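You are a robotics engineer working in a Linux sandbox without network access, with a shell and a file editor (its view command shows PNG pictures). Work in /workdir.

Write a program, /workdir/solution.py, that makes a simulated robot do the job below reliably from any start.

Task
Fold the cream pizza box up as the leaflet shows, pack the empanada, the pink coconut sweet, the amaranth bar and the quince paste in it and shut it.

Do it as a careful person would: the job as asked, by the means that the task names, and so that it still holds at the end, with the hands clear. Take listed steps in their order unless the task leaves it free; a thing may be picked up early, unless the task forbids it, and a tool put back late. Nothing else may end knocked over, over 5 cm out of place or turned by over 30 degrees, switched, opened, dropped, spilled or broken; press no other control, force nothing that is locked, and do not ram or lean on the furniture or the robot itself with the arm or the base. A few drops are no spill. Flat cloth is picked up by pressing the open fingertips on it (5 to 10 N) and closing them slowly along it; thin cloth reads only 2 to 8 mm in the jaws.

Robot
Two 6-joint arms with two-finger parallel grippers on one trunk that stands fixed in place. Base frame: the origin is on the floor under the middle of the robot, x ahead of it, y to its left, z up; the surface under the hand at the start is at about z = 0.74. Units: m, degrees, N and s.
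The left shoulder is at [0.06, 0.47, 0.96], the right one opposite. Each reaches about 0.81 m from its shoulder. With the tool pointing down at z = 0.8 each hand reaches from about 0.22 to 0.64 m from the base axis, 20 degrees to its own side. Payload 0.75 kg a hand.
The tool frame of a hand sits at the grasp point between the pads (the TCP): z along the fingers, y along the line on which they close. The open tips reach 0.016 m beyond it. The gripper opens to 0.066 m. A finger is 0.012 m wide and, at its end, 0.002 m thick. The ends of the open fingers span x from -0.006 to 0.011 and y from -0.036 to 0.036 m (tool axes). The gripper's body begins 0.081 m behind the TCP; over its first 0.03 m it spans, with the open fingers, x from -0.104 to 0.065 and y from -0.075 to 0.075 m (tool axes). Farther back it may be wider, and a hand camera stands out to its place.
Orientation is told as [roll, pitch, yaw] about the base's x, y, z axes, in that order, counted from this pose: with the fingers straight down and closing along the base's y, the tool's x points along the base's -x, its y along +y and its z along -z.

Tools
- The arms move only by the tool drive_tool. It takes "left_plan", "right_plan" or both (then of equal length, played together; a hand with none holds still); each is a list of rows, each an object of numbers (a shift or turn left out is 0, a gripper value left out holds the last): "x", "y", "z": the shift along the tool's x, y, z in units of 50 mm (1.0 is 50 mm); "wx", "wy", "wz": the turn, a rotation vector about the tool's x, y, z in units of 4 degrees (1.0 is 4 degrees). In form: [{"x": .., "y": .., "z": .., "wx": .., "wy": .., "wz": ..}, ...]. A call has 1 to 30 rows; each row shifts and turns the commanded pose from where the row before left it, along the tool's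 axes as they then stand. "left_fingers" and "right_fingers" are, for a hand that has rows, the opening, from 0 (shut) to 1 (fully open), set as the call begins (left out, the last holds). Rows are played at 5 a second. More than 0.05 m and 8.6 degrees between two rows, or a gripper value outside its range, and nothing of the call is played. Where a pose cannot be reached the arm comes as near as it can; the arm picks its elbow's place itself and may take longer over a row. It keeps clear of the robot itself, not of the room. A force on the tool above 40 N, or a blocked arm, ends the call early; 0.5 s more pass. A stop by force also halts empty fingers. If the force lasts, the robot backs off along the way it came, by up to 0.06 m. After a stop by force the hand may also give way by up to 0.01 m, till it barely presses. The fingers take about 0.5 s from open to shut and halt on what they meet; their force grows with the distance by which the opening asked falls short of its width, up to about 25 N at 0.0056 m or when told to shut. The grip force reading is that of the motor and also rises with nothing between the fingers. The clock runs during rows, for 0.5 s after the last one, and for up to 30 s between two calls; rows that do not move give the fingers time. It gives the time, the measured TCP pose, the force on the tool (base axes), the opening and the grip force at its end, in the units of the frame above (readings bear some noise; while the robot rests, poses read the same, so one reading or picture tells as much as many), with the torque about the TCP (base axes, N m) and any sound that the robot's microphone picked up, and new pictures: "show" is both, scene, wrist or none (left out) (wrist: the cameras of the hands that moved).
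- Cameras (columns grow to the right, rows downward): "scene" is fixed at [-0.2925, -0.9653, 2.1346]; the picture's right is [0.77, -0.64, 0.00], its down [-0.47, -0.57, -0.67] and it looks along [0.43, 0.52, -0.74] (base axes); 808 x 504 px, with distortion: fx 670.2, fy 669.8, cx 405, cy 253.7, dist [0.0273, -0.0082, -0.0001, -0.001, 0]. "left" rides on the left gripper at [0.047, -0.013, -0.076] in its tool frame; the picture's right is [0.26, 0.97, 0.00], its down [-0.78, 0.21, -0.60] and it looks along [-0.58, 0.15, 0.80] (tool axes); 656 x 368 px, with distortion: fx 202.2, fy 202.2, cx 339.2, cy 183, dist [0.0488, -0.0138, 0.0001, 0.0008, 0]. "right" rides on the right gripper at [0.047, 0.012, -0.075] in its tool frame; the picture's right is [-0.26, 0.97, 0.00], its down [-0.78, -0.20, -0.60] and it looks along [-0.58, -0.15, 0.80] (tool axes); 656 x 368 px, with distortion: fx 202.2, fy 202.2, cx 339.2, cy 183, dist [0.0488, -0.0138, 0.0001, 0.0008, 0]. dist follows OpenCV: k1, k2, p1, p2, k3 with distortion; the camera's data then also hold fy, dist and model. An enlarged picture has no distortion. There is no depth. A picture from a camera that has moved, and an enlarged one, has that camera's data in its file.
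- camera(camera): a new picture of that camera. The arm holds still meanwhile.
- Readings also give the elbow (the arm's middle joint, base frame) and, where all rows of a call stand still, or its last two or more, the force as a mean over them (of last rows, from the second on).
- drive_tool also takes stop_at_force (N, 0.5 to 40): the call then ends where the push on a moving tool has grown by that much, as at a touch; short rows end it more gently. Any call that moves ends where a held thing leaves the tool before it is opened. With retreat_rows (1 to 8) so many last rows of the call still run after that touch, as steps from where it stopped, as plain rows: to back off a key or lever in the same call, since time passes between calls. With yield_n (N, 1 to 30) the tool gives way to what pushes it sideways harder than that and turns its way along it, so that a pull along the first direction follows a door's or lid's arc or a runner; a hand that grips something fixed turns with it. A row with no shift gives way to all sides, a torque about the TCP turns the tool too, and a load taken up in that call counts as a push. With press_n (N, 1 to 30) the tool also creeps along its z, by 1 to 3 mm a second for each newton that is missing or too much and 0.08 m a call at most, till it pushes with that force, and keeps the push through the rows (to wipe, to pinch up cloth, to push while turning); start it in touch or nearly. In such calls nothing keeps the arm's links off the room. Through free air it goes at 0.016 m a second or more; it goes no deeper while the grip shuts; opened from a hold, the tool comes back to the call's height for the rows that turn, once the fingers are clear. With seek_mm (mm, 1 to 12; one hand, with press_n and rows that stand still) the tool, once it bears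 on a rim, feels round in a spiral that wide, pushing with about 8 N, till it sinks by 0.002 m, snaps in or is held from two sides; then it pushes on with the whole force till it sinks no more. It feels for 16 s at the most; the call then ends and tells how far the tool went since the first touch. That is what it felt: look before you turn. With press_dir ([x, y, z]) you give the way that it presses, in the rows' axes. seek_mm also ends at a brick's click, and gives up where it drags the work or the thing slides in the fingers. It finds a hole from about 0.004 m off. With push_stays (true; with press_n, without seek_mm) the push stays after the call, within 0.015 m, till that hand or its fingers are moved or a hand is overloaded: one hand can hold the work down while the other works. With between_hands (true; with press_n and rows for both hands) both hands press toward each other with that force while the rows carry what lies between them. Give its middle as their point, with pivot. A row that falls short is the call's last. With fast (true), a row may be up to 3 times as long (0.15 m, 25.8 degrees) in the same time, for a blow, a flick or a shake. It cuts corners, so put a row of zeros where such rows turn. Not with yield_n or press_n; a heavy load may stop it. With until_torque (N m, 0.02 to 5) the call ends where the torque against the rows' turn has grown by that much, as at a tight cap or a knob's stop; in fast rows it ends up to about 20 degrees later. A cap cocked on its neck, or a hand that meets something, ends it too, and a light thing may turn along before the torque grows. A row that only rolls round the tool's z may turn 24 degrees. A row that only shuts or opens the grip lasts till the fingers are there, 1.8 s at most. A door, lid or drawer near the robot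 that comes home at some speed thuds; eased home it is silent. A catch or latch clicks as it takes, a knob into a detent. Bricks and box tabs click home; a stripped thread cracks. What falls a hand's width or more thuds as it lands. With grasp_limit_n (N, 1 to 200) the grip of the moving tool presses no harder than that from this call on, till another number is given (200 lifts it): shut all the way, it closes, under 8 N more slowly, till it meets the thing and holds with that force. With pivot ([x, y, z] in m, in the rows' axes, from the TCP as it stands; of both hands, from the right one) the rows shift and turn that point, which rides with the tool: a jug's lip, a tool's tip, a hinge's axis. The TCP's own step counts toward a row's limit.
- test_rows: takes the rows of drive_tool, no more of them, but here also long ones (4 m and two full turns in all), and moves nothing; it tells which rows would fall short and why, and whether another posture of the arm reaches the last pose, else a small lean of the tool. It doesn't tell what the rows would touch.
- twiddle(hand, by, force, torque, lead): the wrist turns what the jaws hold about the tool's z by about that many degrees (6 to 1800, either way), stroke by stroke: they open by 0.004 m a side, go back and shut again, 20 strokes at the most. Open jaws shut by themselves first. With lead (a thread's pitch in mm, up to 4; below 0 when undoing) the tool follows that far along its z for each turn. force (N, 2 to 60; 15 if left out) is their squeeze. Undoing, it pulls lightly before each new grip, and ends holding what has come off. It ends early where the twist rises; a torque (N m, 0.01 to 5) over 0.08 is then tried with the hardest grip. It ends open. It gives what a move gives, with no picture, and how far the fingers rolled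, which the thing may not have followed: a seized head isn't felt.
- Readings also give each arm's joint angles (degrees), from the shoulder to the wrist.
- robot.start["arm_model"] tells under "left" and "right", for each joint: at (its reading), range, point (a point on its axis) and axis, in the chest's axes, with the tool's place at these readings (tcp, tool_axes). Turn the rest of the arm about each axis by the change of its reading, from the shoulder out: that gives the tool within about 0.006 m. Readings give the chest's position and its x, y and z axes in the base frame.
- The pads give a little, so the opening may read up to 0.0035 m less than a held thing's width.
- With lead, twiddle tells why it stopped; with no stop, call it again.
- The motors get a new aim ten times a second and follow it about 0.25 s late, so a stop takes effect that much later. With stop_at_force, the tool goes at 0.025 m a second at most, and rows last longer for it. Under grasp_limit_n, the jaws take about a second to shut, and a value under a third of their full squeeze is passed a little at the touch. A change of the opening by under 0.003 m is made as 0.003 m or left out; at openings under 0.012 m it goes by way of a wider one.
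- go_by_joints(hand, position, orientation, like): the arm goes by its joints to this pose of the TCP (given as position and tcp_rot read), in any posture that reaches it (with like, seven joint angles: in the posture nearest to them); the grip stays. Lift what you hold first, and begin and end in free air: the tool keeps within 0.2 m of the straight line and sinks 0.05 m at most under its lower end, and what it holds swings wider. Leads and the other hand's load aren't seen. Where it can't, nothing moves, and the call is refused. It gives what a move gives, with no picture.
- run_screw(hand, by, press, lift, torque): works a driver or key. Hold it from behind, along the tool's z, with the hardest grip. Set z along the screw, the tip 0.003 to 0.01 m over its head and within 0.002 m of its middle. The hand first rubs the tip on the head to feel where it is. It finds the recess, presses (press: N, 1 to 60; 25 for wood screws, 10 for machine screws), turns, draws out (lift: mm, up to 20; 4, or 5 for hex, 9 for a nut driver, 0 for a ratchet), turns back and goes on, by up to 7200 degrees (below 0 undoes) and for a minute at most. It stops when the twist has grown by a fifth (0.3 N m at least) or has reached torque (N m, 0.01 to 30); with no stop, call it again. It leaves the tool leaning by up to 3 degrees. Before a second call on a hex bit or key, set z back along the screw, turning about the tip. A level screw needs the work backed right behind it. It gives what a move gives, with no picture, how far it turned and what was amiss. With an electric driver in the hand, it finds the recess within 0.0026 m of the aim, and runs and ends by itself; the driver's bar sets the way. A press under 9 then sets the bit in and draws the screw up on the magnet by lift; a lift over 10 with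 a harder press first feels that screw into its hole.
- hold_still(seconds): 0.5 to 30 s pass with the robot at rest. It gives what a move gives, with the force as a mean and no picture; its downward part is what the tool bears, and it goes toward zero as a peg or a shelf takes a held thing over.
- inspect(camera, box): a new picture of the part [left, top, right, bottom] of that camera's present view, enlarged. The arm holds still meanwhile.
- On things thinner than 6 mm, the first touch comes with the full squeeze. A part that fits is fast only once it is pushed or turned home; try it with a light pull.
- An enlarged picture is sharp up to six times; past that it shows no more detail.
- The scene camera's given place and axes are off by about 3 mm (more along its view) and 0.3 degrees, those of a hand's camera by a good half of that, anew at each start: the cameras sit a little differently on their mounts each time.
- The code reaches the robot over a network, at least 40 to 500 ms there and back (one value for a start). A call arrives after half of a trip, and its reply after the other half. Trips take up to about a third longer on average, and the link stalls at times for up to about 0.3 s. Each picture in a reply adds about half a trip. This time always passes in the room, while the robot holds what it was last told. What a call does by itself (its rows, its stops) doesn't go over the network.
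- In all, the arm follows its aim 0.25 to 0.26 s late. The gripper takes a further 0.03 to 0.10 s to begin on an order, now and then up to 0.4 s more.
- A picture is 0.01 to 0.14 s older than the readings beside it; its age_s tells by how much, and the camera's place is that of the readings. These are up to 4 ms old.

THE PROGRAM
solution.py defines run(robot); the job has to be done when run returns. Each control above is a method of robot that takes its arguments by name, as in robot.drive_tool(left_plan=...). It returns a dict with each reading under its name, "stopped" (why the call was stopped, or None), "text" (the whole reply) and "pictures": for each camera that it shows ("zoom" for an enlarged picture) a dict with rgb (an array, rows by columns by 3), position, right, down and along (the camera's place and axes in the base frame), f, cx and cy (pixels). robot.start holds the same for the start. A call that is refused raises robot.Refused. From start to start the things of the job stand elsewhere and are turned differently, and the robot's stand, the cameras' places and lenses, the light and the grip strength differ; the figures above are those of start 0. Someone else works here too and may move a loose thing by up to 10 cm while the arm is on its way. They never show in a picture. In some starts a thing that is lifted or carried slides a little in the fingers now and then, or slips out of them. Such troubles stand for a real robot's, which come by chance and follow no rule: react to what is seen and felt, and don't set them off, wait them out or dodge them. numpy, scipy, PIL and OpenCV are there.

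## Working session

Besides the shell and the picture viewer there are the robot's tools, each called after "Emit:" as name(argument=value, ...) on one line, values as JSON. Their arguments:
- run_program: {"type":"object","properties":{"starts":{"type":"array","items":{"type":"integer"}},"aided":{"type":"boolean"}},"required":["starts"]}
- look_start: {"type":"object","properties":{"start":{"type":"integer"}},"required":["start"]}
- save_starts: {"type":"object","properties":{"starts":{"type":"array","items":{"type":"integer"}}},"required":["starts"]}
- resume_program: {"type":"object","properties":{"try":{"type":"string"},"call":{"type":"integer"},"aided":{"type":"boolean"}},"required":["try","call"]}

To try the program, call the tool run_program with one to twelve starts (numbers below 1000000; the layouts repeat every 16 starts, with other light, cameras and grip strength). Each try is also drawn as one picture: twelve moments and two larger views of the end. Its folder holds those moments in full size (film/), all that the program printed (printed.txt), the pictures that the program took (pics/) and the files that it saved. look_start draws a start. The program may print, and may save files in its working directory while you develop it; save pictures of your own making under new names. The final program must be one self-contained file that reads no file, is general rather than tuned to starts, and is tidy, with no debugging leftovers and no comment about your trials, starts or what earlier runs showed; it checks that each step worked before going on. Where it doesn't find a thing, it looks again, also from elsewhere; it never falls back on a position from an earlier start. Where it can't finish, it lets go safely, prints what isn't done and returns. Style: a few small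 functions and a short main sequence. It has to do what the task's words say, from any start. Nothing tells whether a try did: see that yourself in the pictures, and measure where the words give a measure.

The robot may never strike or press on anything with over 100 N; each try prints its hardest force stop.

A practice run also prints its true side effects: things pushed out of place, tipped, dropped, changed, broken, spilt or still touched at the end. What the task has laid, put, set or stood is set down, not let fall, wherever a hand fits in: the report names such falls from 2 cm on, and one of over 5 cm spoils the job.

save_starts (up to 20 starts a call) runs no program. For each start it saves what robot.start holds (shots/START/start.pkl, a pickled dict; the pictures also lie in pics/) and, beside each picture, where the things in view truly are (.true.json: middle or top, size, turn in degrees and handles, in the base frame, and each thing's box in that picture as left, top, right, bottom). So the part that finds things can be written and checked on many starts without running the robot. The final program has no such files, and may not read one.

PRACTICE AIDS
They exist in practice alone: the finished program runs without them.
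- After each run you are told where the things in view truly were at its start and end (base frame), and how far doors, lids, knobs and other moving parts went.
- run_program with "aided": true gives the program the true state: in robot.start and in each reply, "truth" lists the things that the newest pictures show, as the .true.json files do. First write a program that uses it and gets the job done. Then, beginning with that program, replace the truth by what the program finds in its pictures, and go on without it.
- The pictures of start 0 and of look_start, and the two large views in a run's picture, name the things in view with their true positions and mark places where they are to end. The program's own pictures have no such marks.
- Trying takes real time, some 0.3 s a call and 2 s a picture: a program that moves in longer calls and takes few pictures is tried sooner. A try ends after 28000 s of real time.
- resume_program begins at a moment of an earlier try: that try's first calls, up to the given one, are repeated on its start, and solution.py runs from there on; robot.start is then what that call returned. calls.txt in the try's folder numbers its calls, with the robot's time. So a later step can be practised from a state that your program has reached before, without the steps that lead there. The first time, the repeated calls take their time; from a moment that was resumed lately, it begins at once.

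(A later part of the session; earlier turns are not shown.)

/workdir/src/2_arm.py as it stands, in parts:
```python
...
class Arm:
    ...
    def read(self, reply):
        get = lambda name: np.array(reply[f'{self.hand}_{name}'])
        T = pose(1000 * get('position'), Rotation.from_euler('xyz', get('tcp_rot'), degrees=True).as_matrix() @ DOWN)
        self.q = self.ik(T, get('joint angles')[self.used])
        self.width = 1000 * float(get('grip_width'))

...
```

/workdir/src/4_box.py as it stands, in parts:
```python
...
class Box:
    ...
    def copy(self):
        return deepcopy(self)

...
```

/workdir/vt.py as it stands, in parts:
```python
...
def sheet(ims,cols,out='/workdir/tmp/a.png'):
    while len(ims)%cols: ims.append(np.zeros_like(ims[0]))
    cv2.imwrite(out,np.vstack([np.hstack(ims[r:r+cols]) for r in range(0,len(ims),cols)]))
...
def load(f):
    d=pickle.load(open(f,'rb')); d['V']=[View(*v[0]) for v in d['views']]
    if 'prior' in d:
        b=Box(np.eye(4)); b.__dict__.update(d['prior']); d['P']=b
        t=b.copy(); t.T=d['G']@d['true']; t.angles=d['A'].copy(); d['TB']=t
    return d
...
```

```bash
cd /workdir && cat fv.py; cat ov.py; cat vt.py; cat ev.py; cat dry.py; nproc; free -g
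```

```text
"""fv.py [show] RUN... : re-run food perception on dumps; table of errors; overlays in tmp/a.png"""
exec(open('/workdir/vt.py').read()); exec(open('/workdir/src/7_food.py').read())
def draw(im,view,food,T,s,col):
    h=view.project(apply(T,np.insert(food.top,2,20,axis=1)))
    cv2.polylines(im,[np.round(((h+.5)*s-.5)*16).astype(np.int32)],True,col,1,cv2.LINE_AA,4)
def cases(runs):
    for r in runs:
        for f in sorted(glob.glob(f'/workdir/runs/{r}*/data/*food.pkl')):
            d=pickle.load(open(f,'rb')); food=[x for x in FOODS if x.name==d['food']][0]; t=d['truth'].get(food.name)
            if t is None or d['G'] is None: continue
            R=d['G']@pose([1000*t['centre'][0],1000*t['centre'][1],1000*t['foot_top_z'][0]],turn(Z,t['yaw']))
            yield f.split('/')[3][:3]+':'+f.split('/')[-1][:3],d,View(*d['views'][-1][0]),food,R
if __name__=='__main__':
    ims=[]; show=sys.argv[1]=='show'
    for tag,d,v,food,R in cases(sys.argv[1+show:]):
        a,T0=spot(v,food,np.r_[d['near'],749][:3],d['reach']); T=T0
        e=[np.r_[apply(inv(R),P[:3,3]),(heading(P)-heading(R)+90)%180-90 if food.symmetry>1 else 0].round().astype(int) for P in (T,)]
        print(tag,d['tag'],food.name[:4],'%.2f'%a,*e)
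        im=cv2.resize(v.rgb.clip(0,255).astype(np.uint8)[...,::-1],None,fx=2,fy=2).copy(); draw(im,v,food,R,2,(255,0,0)); draw(im,v,food,T,2,(0,255,0))
        c=(2*v.project(R[:3,3]+20*Z)).astype(int); x,y=np.clip(c-180,0,[1312-360,736-360]); im=im[y:y+360,x:x+360].copy(); cv2.putText(im,tag,(3,14),0,.5,(0,255,255)); ims.append(im)
    if show: sheet(ims[:20],4 if len(ims)<=12 else 5)
"""ov.py run n[:view][t] ... -> overlays of the tracker's result (t: of the truth)"""
exec(open('/workdir/vt.py').read())
ims=[]
for a in sys.argv[2:]:
    t=a.endswith('t'); p=a.endswith('p'); n,*k=a.rstrip('tp').split(':'); d=load(glob.glob('/workdir/runs/%s*/data/%03d_*.pkl'%(sys.argv[1],int(n)))[0])
    b=d['TB'] if t else d['P'] if p else relook(d)[1]
    for i in ([int(k[0])] if k else range(len(d['V']))):
        im=overlay(d['V'][i],b,1.2); cv2.putText(im,a+' '+d['tag']+' '+d['views'][i][1],(4,16),0,.55,(0,255,255),1); ims.append(im)
sheet(ims,2)
"""Offline helpers for the tracker."""
import pickle,sys,time,glob,json
for f in sorted(glob.glob('/workdir/src/[1-5]_*.py')): exec(compile(open(f).read(),f,'exec'))
np.set_printoptions(precision=1,suppress=True,linewidth=200)
def tname(n): return 'cream pizza box '+{'flap':'lid flap','left wing':'left lid wing','right wing':'right lid wing'}.get(n,n)
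SH=dict(zip(NAMES,'- FW WT IW BW LID LF SL FL BL WL SR FR BR WR'.split()))
def overlay(view,box,s=2):
    im=cv2.resize(view.rgb.clip(0,255).astype(np.uint8)[...,::-1],None,fx=s,fy=s,interpolation=cv2.INTER_CUBIC).copy()
    m=cv2.resize(view.clear,None,fx=s,fy=s)<0.5; im[m]=im[m]//2+np.array([50,0,0],np.uint8)
    panel,mid,half,across,kind=box.outline(view.T[:3,3])
    ok=apply(inv(view.T),mid)[:,2]>25
    for a,b,k in zip(view.project(mid-0.4*half)[ok],view.project(mid+0.4*half)[ok],kind[ok]):
        if np.abs(a).max()<2000: cv2.line(im,tuple(np.round(((a+.5)*s-.5)*16).astype(int)),tuple(np.round(((b+.5)*s-.5)*16).astype(int)),{1:(0,255,0),0:(0,0,255),-1:(255,255,0)}[k],1,cv2.LINE_AA,4)
    return im
def sheet(ims,cols,out='/workdir/tmp/a.png'):
    while len(ims)%cols: ims.append(np.zeros_like(ims[0]))
    cv2.imwrite(out,np.vstack([np.hstack(ims[r:r+cols]) for r in range(0,len(ims),cols)]))
class FakeArm:
    def __init__(s,v,o=None): s.v=v; s.other=o
    def view(s): return s.v
def load(f):
    d=pickle.load(open(f,'rb')); d['V']=[View(*v[0]) for v in d['views']]
    if 'prior' in d:
        b=Box(np.eye(4)); b.__dict__.update(d['prior']); d['P']=b
        t=b.copy(); t.T=d['G']@d['true']; t.angles=d['A'].copy(); d['TB']=t
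    return d
def relook(d,box=None):
    b=(box or d['P']).copy(); a=FakeArm(d['V'][0],FakeArm(d['V'][min(1,len(d['V'])-1)])); ok=look(a,b,*d['args'][0],**d['args'][1]); return ok,b
"""ev.py mode runs... : re-run look on recorded pictures. mode 0: recorded priors; 1: perturbed"""
import os; os.environ['OMP_NUM_THREADS']=os.environ['OPENBLAS_NUM_THREADS']='1'
exec(open('/workdir/vt.py').read()); cv2.setNumThreads(1)
from multiprocessing import Pool
mode=int(sys.argv[1]); files=sum([sorted(glob.glob('/workdir/runs/%s*/data/*look.pkl'%r)) for r in sys.argv[2:]],[])
def one(f):
    d=load(f); P,T=d['P'],d['TB']; rng=np.random.default_rng(hash(f[-12:-9].encode()[-1])+int(f[-12:-9])*10+mode)
    if 'slacks' not in d['prior']:
        P.slacks=np.where(np.abs(d['A'])>3,2.,0)
        for i,n in enumerate(NAMES):
            if 'ear' in n and d['A'][PARENTS[i]]>50 and d['A'][i]<30: P.doubts[i]=max(P.doubts[i],5); P.slacks[i]=2
    w=(P.doubts>=6)&(P.slacks>0)
    if mode:
        P.T=T.T@twist(rng.normal(size=6)*[4,4,0,0,0,1.5]*(2.2 if rng.random()<.25 else 1)); P.angles=P.angles+w*rng.normal(size=15)*(30 if rng.random()<.25 else 6)
    t=time.time(); ok,b=relook(d,P); t=time.time()-t
    return f[14:17]+':'+f[-12:-9],d['tag'],ok,untwist(inv(T.T)@b.T)[[0,1,5]],(b.angles-d['A'])*d['fresh'],w,b.doubts,LAST[0],t
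with Pool(2) as p: R=p.map(one,files,1)
for n,tag,ok,e,da,w,db,fit,t in R:
    if not ok or np.abs(e/[2.5,2.5,1.5]).max()>1 or np.abs(da*w).max()>5 or np.abs(da).max()>12:
        print(n,tag,'' if ok else 'LOST','f%.2f s%d'%(fit.found,fit.score),e,*['%s%+d%s(%.0f,%.1f)'%(SH[k],da[i],'*'*int(w[i]),db[i],fit.support[i]) for i,k in enumerate(NAMES) if abs(da[i])>(5 if w[i] else 9)])
E=np.array([r[3] for r in R if r[2]]); W=np.concatenate([r[4][r[5]] for r in R if r[2]]); F=np.array([r[7].found for r in R])
print(len(R),'pose rms',np.sqrt((E**2).mean(0)),'worked rms %.1f med %.1f'%(np.sqrt((W**2).mean()),np.median(np.abs(W))),'found pct',np.percentile(F,[2,10,50]).round(2).tolist(),'time %.1f'%np.mean([r[8] for r in R]))
"""Offline: run the steps with arms that follow perfectly; report reach and clearances per function."""
import sys, pickle, glob, numpy as np
from scipy.spatial import cKDTree
for f in sorted(glob.glob('/workdir/src/[1-8]_*.py')): exec(compile(open(f).read(),f,'exec'))
def block(x,y,z,s=9): return np.stack(np.meshgrid(*[np.linspace(a,b,max(2,int(abs(b-a)/s)+1)) for a,b in (x,y,z)]),-1).reshape(-1,3)
def cloud(w,hand):
    F=[[x,s*y,16-d] for s in (1,-1) for d in np.arange(0,88,6.) for x in np.linspace(-3-.37*d,9+.25*d,4) for y in (w/2+.08*min(d,60),w/2+min(2+.42*d,26))]
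    c=-13 if hand=='left' else 12
    return np.array(F),np.vstack([block((-18,18),(-76,76),(-72,-97)),block((-28,28),(-30,30),(-97,-165)),block((25,66),(c-22,c+22),(-72,-112)),block((-105,-68),(-22,22),(-95,-135)),block((-68,-28),(-15,15),(-115,-135))])
LIM={'low':45,'-xmax':-590,'platf':20,'limit':4,'j5':20,'apart':36,'-reach':-565,'card':10}
stats={}
def place():
    f=sys._getframe(); st=[]
    while f:
        if '/src/' in f.f_code.co_filename and '2_arm' not in f.f_code.co_filename and f.f_code.co_name not in('<lambda>','bend','approach','inspect','run'): st.append(f'{f.f_code.co_name}:{f.f_lineno}')
        f=f.f_back
    return '<'.join(st)
def note(k,v,x=''):
    if v<LIM[k.split()[-1]]:
        d=stats.setdefault(place(),{})
        if v<d.get(k,(9e9,))[0]: d[k]=(v,x)
GRID=np.stack([*np.meshgrid(np.arange(-135,136,7.),np.arange(-195,341,7.)),np.full((77,39),1.5)],-1).reshape(-1,3); GP=panel_at(GRID)
def check(a,q):
    C=[]
    for b,qq in ((a,q),(a.other,a.other.q)):
        T=b.true(qq); F,B=cloud(b.width,b.hand); _,p,_=b.chain(qq)
        C.append((apply(T,np.vstack([F,B])),np.vstack([np.linspace(p[2],p[4],25),np.linspace(p[4],apply(T,[0,0,-150]),5)]),apply(T,B),p))
    h=a.hand[0]; P,_,Bw,p=C[0]
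    note(h+' low',Bw[:,2].min()-740); note(h+' -xmax',-(P[:,0]-np.maximum(P[:,2]-740,0)*.3).max()) if P[P[:,0].argmax(),1]>-230 else 0
    note(h+' platf',np.hypot(np.maximum(Bw[:,0]-185,0),np.maximum(Bw[:,2]-840,0)).min())
    note(h+' limit',np.minimum(q-a.low,a.high-q).min(),' q%s'%q.astype(int)); note(h+' j5',abs(q[4])); note(h+' -reach',-np.linalg.norm(p[4]-p[1]))
    if BOX:
        fr=BOX[0].frames(); W=np.vstack([apply(fr[i],GRID[GP==i]) for i in range(15)]); note(h+' card',cKDTree(W).query(Bw)[0].min())
    for i,j,m in ((0,0,0),(1,0,35),(0,1,35),(1,1,70)): note('apart',cKDTree(C[0][i]).query(C[1][j])[0].min()-m)
lead0=Arm.lead
def lead(a,q,push): a.__dict__.setdefault('todo',[]).append(q); return lead0(a,q,push)
def play(a,commands,options):
    if a.hand+'_fingers' in options: a.width=options[a.hand+'_fingers']*66
    for q in a.todo: check(a,q)
    N[0]+=1; N[1]+=len(commands); a.todo=[]; a.q=a.aim; a.sent=commands[-1]
N=[0,0,0]; BOX=[]
def send(a,T): a.sent=T
Arm.lead,Arm.play,Arm.send,Arm.wait=lead,play,send,lambda a,s:None
def look(arm,box,*a,**k): N[2]+=1; return True
def hover(arm,food):
    for l in LOOKOUTS: arm.travel(post(on_table(0,0),*l),130,grip=66)
    g=grasp(food,up(on_table(*FOODAT),9),30); arm.travel(up(g,55),90); return g
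FOODAT=(597,-330,113)
def holding(a): return True
PK=[]
def packed(v,b,f): PK.append(1); return len(PK)>4
Arm.view=lambda a:None
def clicked(a): return True
def calibrate(arm,box,play,n=0,c0=calibrate):
    try: c0(arm,box,play)
    except Mishap as e:
        if 'reach' in str(e): raise
def sight(*a): return None
class Stub: start=pickle.load(open('/workdir/shots/1/start.pkl','rb'))
if __name__=='__main__':
    left,right=Arm(Stub,'left'),Arm(Stub,'right'); left.other,right.other=right,left
    box=Box(on_table(*map(float,sys.argv[1:4])) if len(sys.argv)>3 else on_table(430,63,1)); BOX.append(box)
    try:
        for step,_ in STEPS:
            step(left,right,box)
    finally:
        for k,d in stats.items(): print(k,'; '.join(f'{n}={v:.0f}{w}' for n,(v,w) in d.items()))
        print('moves, rows, looks',N)
2
               total        used        free      shared  buff/cache   available
Mem:               3           0           3           0           0           3
Swap:              0           0           0
```

```bash
cd /workdir && cat runs/059_start10/log.txt | cut -c1-150 | head -150
```

```text
cal left [-0.3 -0.1 -0.1  2.5 -0.8  4.1] [-1.2 -0.6 -0.3  0.  -0.  -0. ] [ 3.9 -4.2 -0.6]
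3 bring  moved [ 0 -2  7]
5 bring  moved [-45   6 -11]
7 bring  moved [-23   2 -10]
9 bring  moved [ 0  3 -3]
cal left [-0.6 -0.  -0.   2.6 -0.8  4.2] [-1.3 -0.6 -0.4  0.  -0.  -0. ] [ 3.2 -2.  -0.2]
MARK calibrate_left 159.9 [402. 133.] -7  01:49
12 bring  moved [-17   1  -3]
cal right [-1.4 -0.   0.   3.8  0.3 -1.6] [ 1.5  1.4 -1.  -0.  -0.  -0.1] [ 2.6 -2.4 -0.1]
MARK calibrate_right 248.5 [401. 130.] -1  02:55
18 crimp:SR SR10
20 crimp:SL SL12
23 sweep:SL SL107 moved [ 5 -2 -2] | OFF [0 0 0] BL-8
24 sweep:SL SL136 FL-20 BL-3 | OFF [0 1 0] FL+19
25 sweep:SL SL139 FL-23 BL-8
26 sweep:SL SL84 FL-10 BL-1
28 sweep:SR SR104 | OFF [0 0 0] FR-6
29 sweep:SR SR131 FR-7
30 sweep:SR FR-10
31 sweep:SR SR135 FR-15
32 sweep:SR SR140 FR-22 BR-9
33 sweep:SR SR85 FR-12 BR-6 | OFF [ 3  1 -1]
35 turn_ear:left SL76 BL77
37 turn_ear:righ SR77 BR78
MARK fold_sides 456.6 [404. 127.] -2 SL76 FL-10 BL77 SR77 FR-12 BR78 06:44
39 bring  moved [ 1 22  1]
41 bring  moved [-6  0 -1]
43 crimp:IW BL66 BR67 | OFF [0 0 0] BL+10 BR+10
44 crimp:IW IW16
46 crimp:IW IW26
48 turn_ear:left FL79
50 turn_ear:righ SL84
51 turn_ear:righ FR80
MARK fold_front_ears 618.3 [379.  45.] -1 IW26 SL84 FL79 BL64 SR85 FR79 BR66 09:55
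55 curl_front FW10 IW90
57 press_front FW90 WT59 IW120 SL88 FL90 SR88 FR90
  TEXT 735.8 heard: click, click
58 pinch_ear:left WT81 IW99
59 pinch_ear:left BL89
61 pinch_ear:righ BR90
MARK fold_front 786.4 [381.  43.] -2 FW90 WT79 IW100 SL89 FL90 BL89 SR89 FR90 BR90 14:07
63 bring  moved [-5 27 -1]
65 bring  moved [-5  0 -1]
67 crimp:WR WR12
69 crimp:LF LF11
71 crimp:WL WL12
74 sweep:WL BL92 WL124
75 sweep:WL WL163 | OFF [0 0 0] WL+6
76 sweep:WL WL96
78 sweep:WR BR97 WR86 moved [5 4 5] | OFF [-1  1  0] BR-7
79 sweep:WR WR161
80 sweep:WR WR96
82 sweep:LF LF74
83 sweep:LF LF95
84 sweep:LF LF106
85 sweep:LF LF64
MARK fold_lid_panels 1010.7 [394. -44.] 1 FW90 WT79 IW100 LF64 SL89 FL90 BL90 WL96 SR89 FR90 BR98 WR96 18:54
86 hold BL89 BR90
88 lift_lid BW21
90 prop_lid BW43 LID8
MARK open_lid 1099.7 [392. -48.] 2 FW90 WT79 IW100 BW43 LID7 LF63 SL89 FL90 BL89 WL96 SR89 FR90 BR90 WR96 20:59
  width 35.0 z 15.4
99 put  | OFF [-2 -7 -1]
101 packed empa 0.84 [0 1 0 0] [-34  34   3] -88
103 hover amar 0.58 [-5  2  0 -1] [ 146 -244    9] 149
104 hover amar 0.51 [-6  1  0 -1] [ 146 -244    9] 149
  width 34.7 z 15.4
105 put  | OFF [-3 -7 -1]
107 packed amar 0.74 [ 1  1  0 -3] [31 31  3] -89
108 hover pink 0.43 [-5 -2  0  0] [  79 -173    9] 62
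  width 44.9 z 14.3
112 packed pink 0.83 [0 2 0 0] [-30 -32   3] 154
113 hover quin 0.80 [ 2  1  0 -7] [ 131 -304    9] 159
  width 31.3 z 14.3
115 put  | OFF [-3 -6  0]
117 packed quin 0.89 [ 0 -1  0  1] [ 30 -33   3] -89
119 packed empa 0.83 [1 1 0 0] [-34  34   3] -88
120 packed amar 0.76 [-1  0  0  1] [31 31  3] -89
121 packed pink 0.77 [-1  0  0  0] [-30 -32   3] 154
122 packed quin 0.36 None [ 30 -33   3] -89
MISHAP not all of the food is in the box pack:1326 FW90 WT79 IW100 BW42 LID7 LF63 SL89 FL90 BL89 WL96 SR89 FR90 BR90 WR96
125 packed empa 0.84 [1 1 0 0] [-34  34   3] -88
126 packed amar 0.74 [-1  0  0  1] [31 31  3] -89
127 packed pink 0.76 [-1  0  0  0] [-30 -32   3] 154
128 packed quin 0.36 None [ 30 -33   3] -89
129 hover quin 0.86 [ 4 -3  6  1] [ 30 -33   3] -89
130 hover quin 0.85 [ 2 -1  6  1] [ 30 -33   3] -89
  width 31.3 z 14.3
132 put  moved [  3 -85   0] | LOST [-3 85  0]
133 packed quin 0.89 [ 0 -1  0  1] [ 30 -31   3] -89
135 packed empa 0.83 [ 1  1  0 -1] [-34  34   3] -87
136 packed amar 0.73 [0 0 0 0] [31 31  3] -88
137 packed pink 0.76 [-1  1  0  0] [-37 -31   3] 150
138 packed quin 0.32 None [ 30 -31   3] -89
MISHAP not all of the food is in the box pack:1326 FW90 WT79 IW100 BW42 LID7 LF63 SL89 FL90 BL89 WL96 SR89 FR90 BR90 WR96
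141 packed empa 0.84 [ 1  1  0 -1] [-34  34   3] -87
142 packed amar 0.74 [0 0 0 0] [31 31  3] -88
143 packed pink 0.77 [-1  2  0  0] [-37 -31   3] 150
144 packed quin 0.33 None [ 30 -31   3] -89
145 hover quin 0.86 [ 3 -4  6  1] [ 30 -31   3] -89
146 hover quin 0.77 [ 3 -2  6  1] [ 30 -31   3] -89
  width 31.3 z 7.4
148 put  moved [  2 -89   0] | LOST [-3 89  0]
149 packed quin 0.83 [0 1 0 0] [ 30 -35   3] -88
151 packed empa 0.83 [ 0  1  0 -1] [-34  34   3] -87
152 packed amar 0.71 [0 0 0 0] [31 32  3] -88
153 packed pink 0.81 [-2  2  0  0] [-37 -30   3] 150
154 packed quin 0.30 None [ 30 -35   3] -88
MISHAP not all of the food is in the box pack:1326 FW90 WT79 IW100 BW41 LID7 LF63 SL89 FL90 BL89 WL96 SR89 FR90 BR90 WR96
FAILED pack
```

```bash
cd /workdir && cat > tmp/sv.py <<'E'
"""sv.py RUN n[:view] ... -> raw views of dumps in tmp/a.png"""
exec(open('/workdir/vt.py').read())
ims=[]
for a in sys.argv[2:]:
    n,*k=a.split(':'); d=pickle.load(open(glob.glob('/workdir/runs/%s*/data/%03d_*.pkl'%(sys.argv[1],int(n)))[0],'rb'))
    v=d['views'][int(k[0]) if k else 0]; im=v[0][0]['rgb'][...,::-1].copy(); cv2.putText(im,a+' '+d['tag']+' '+v[1],(4,16),0,.5,(0,255,255),1); ims.append(im)
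sheet(ims,2)
E
python3 tmp/sv.py 059_start10 117 122 115:0 115:1 && echo ok
```

```text
ok
```

View /workdir/tmp/a.png

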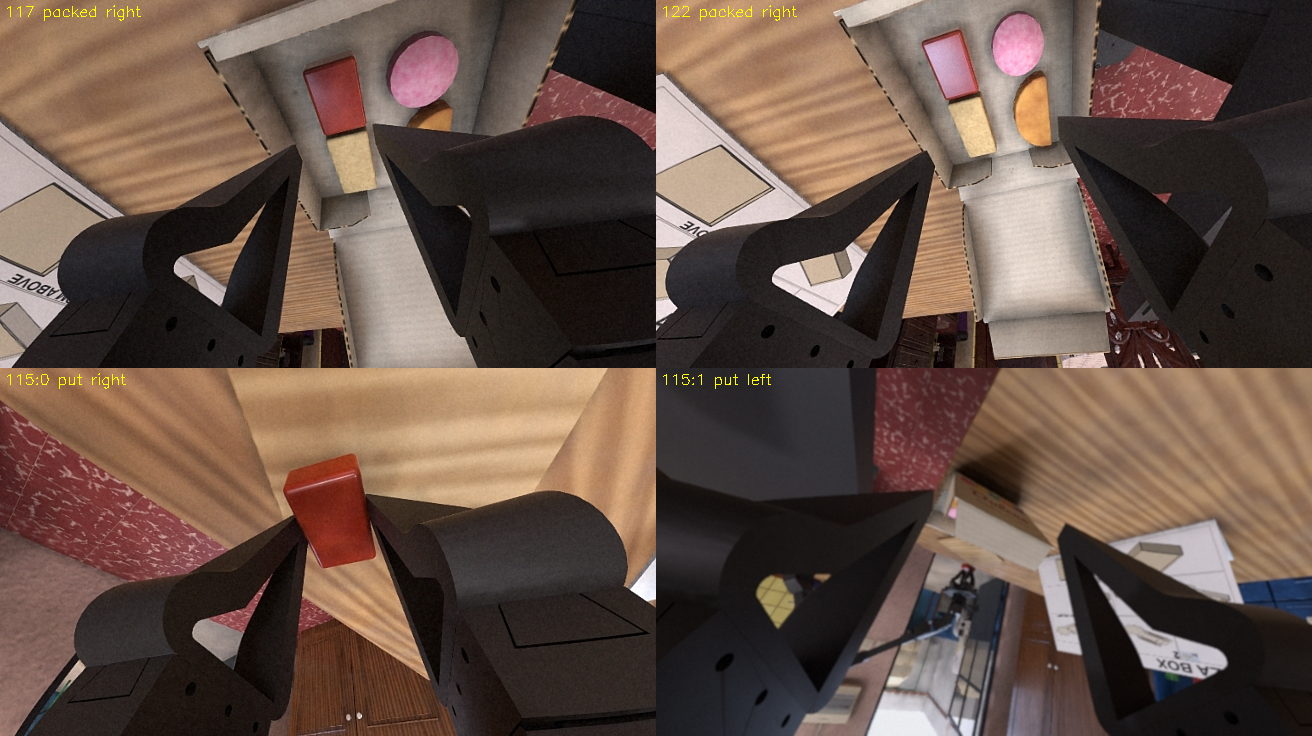

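```bash
cd /workdir && python3 fv.py 059_start10 059_start11 057 058_start5 2>&1 | grep -v packed | head -70; python3 tmp/sv.py 059_start10 103 104 108 109 113 116:0 && echo ok
```

```text
059:097 hover empa 0.79 [0 3 0 0]
059:098 hover empa 0.86 [-2  2  0  0]
059:102 hover amar 0.55 [-3 -1  0  4]
059:103 hover amar 0.58 [-5  2  0 -1]
059:104 hover amar 0.51 [-6  1  0 -1]
059:108 hover pink 0.43 [-5 -2  0  0]
059:109 hover pink 0.80 [-1  0  0  0]
059:113 hover quin 0.80 [ 2  1  0 -7]
059:114 hover quin 0.88 [-2 -1  0  1]
059:129 hover quin 0.86 [ 4 -3  6  1]
059:130 hover quin 0.85 [ 2 -1  6  1]
059:145 hover quin 0.86 [ 3 -4  6  1]
059:146 hover quin 0.77 [ 3 -2  6  1]
059:135 hover empa 0.84 [ 1  2  0 -3]
059:136 hover empa 0.84 [-3  2  0  1]
059:140 hover amar 0.43 [-5  1  0 -3]
059:141 hover amar 0.51 [-3  1  0  1]
059:145 hover pink 0.83 [-1  0  0  0]
059:146 hover pink 0.82 [-1  0  0  0]
059:150 hover quin 0.80 [ 2  0  0 -3]
059:151 hover quin 0.86 [0 0 0 1]
059:166 hover quin 0.86 [ 2 -4  6  0]
059:167 hover quin 0.79 [ 2 -2  6  0]
057:083 hover empa 0.73 [ 3  0  0 -1]
057:084 hover empa 0.84 [ 2  4  0 -1]
057:088 hover amar 0.46 [-2  0  0  3]
057:089 hover amar 0.53 [-1  2  0 -1]
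057:093 hover pink 0.71 [-2  2  0  0]
057:094 hover pink 0.48 [-2  1  0  0]
057:098 hover quin 0.85 [ 2 -1  0 -1]
057:099 hover quin 0.87 [ 1  2  0 -1]
058:107 hover empa 0.79 [-4  1  0  1]
058:108 hover empa 0.85 [-2 -1  0  1]
058:112 hover amar 0.52 [ 1 -6  0 -3]
058:113 hover amar 0.49 [ 2 -2  0  1]
058:117 hover pink 0.84 [2 0 0 0]
058:118 hover pink 0.83 [2 0 0 0]
058:122 hover quin 0.89 [ 0 -2  0  2]
058:123 hover quin 0.65 [ 0 -2  0  2]
ok
```

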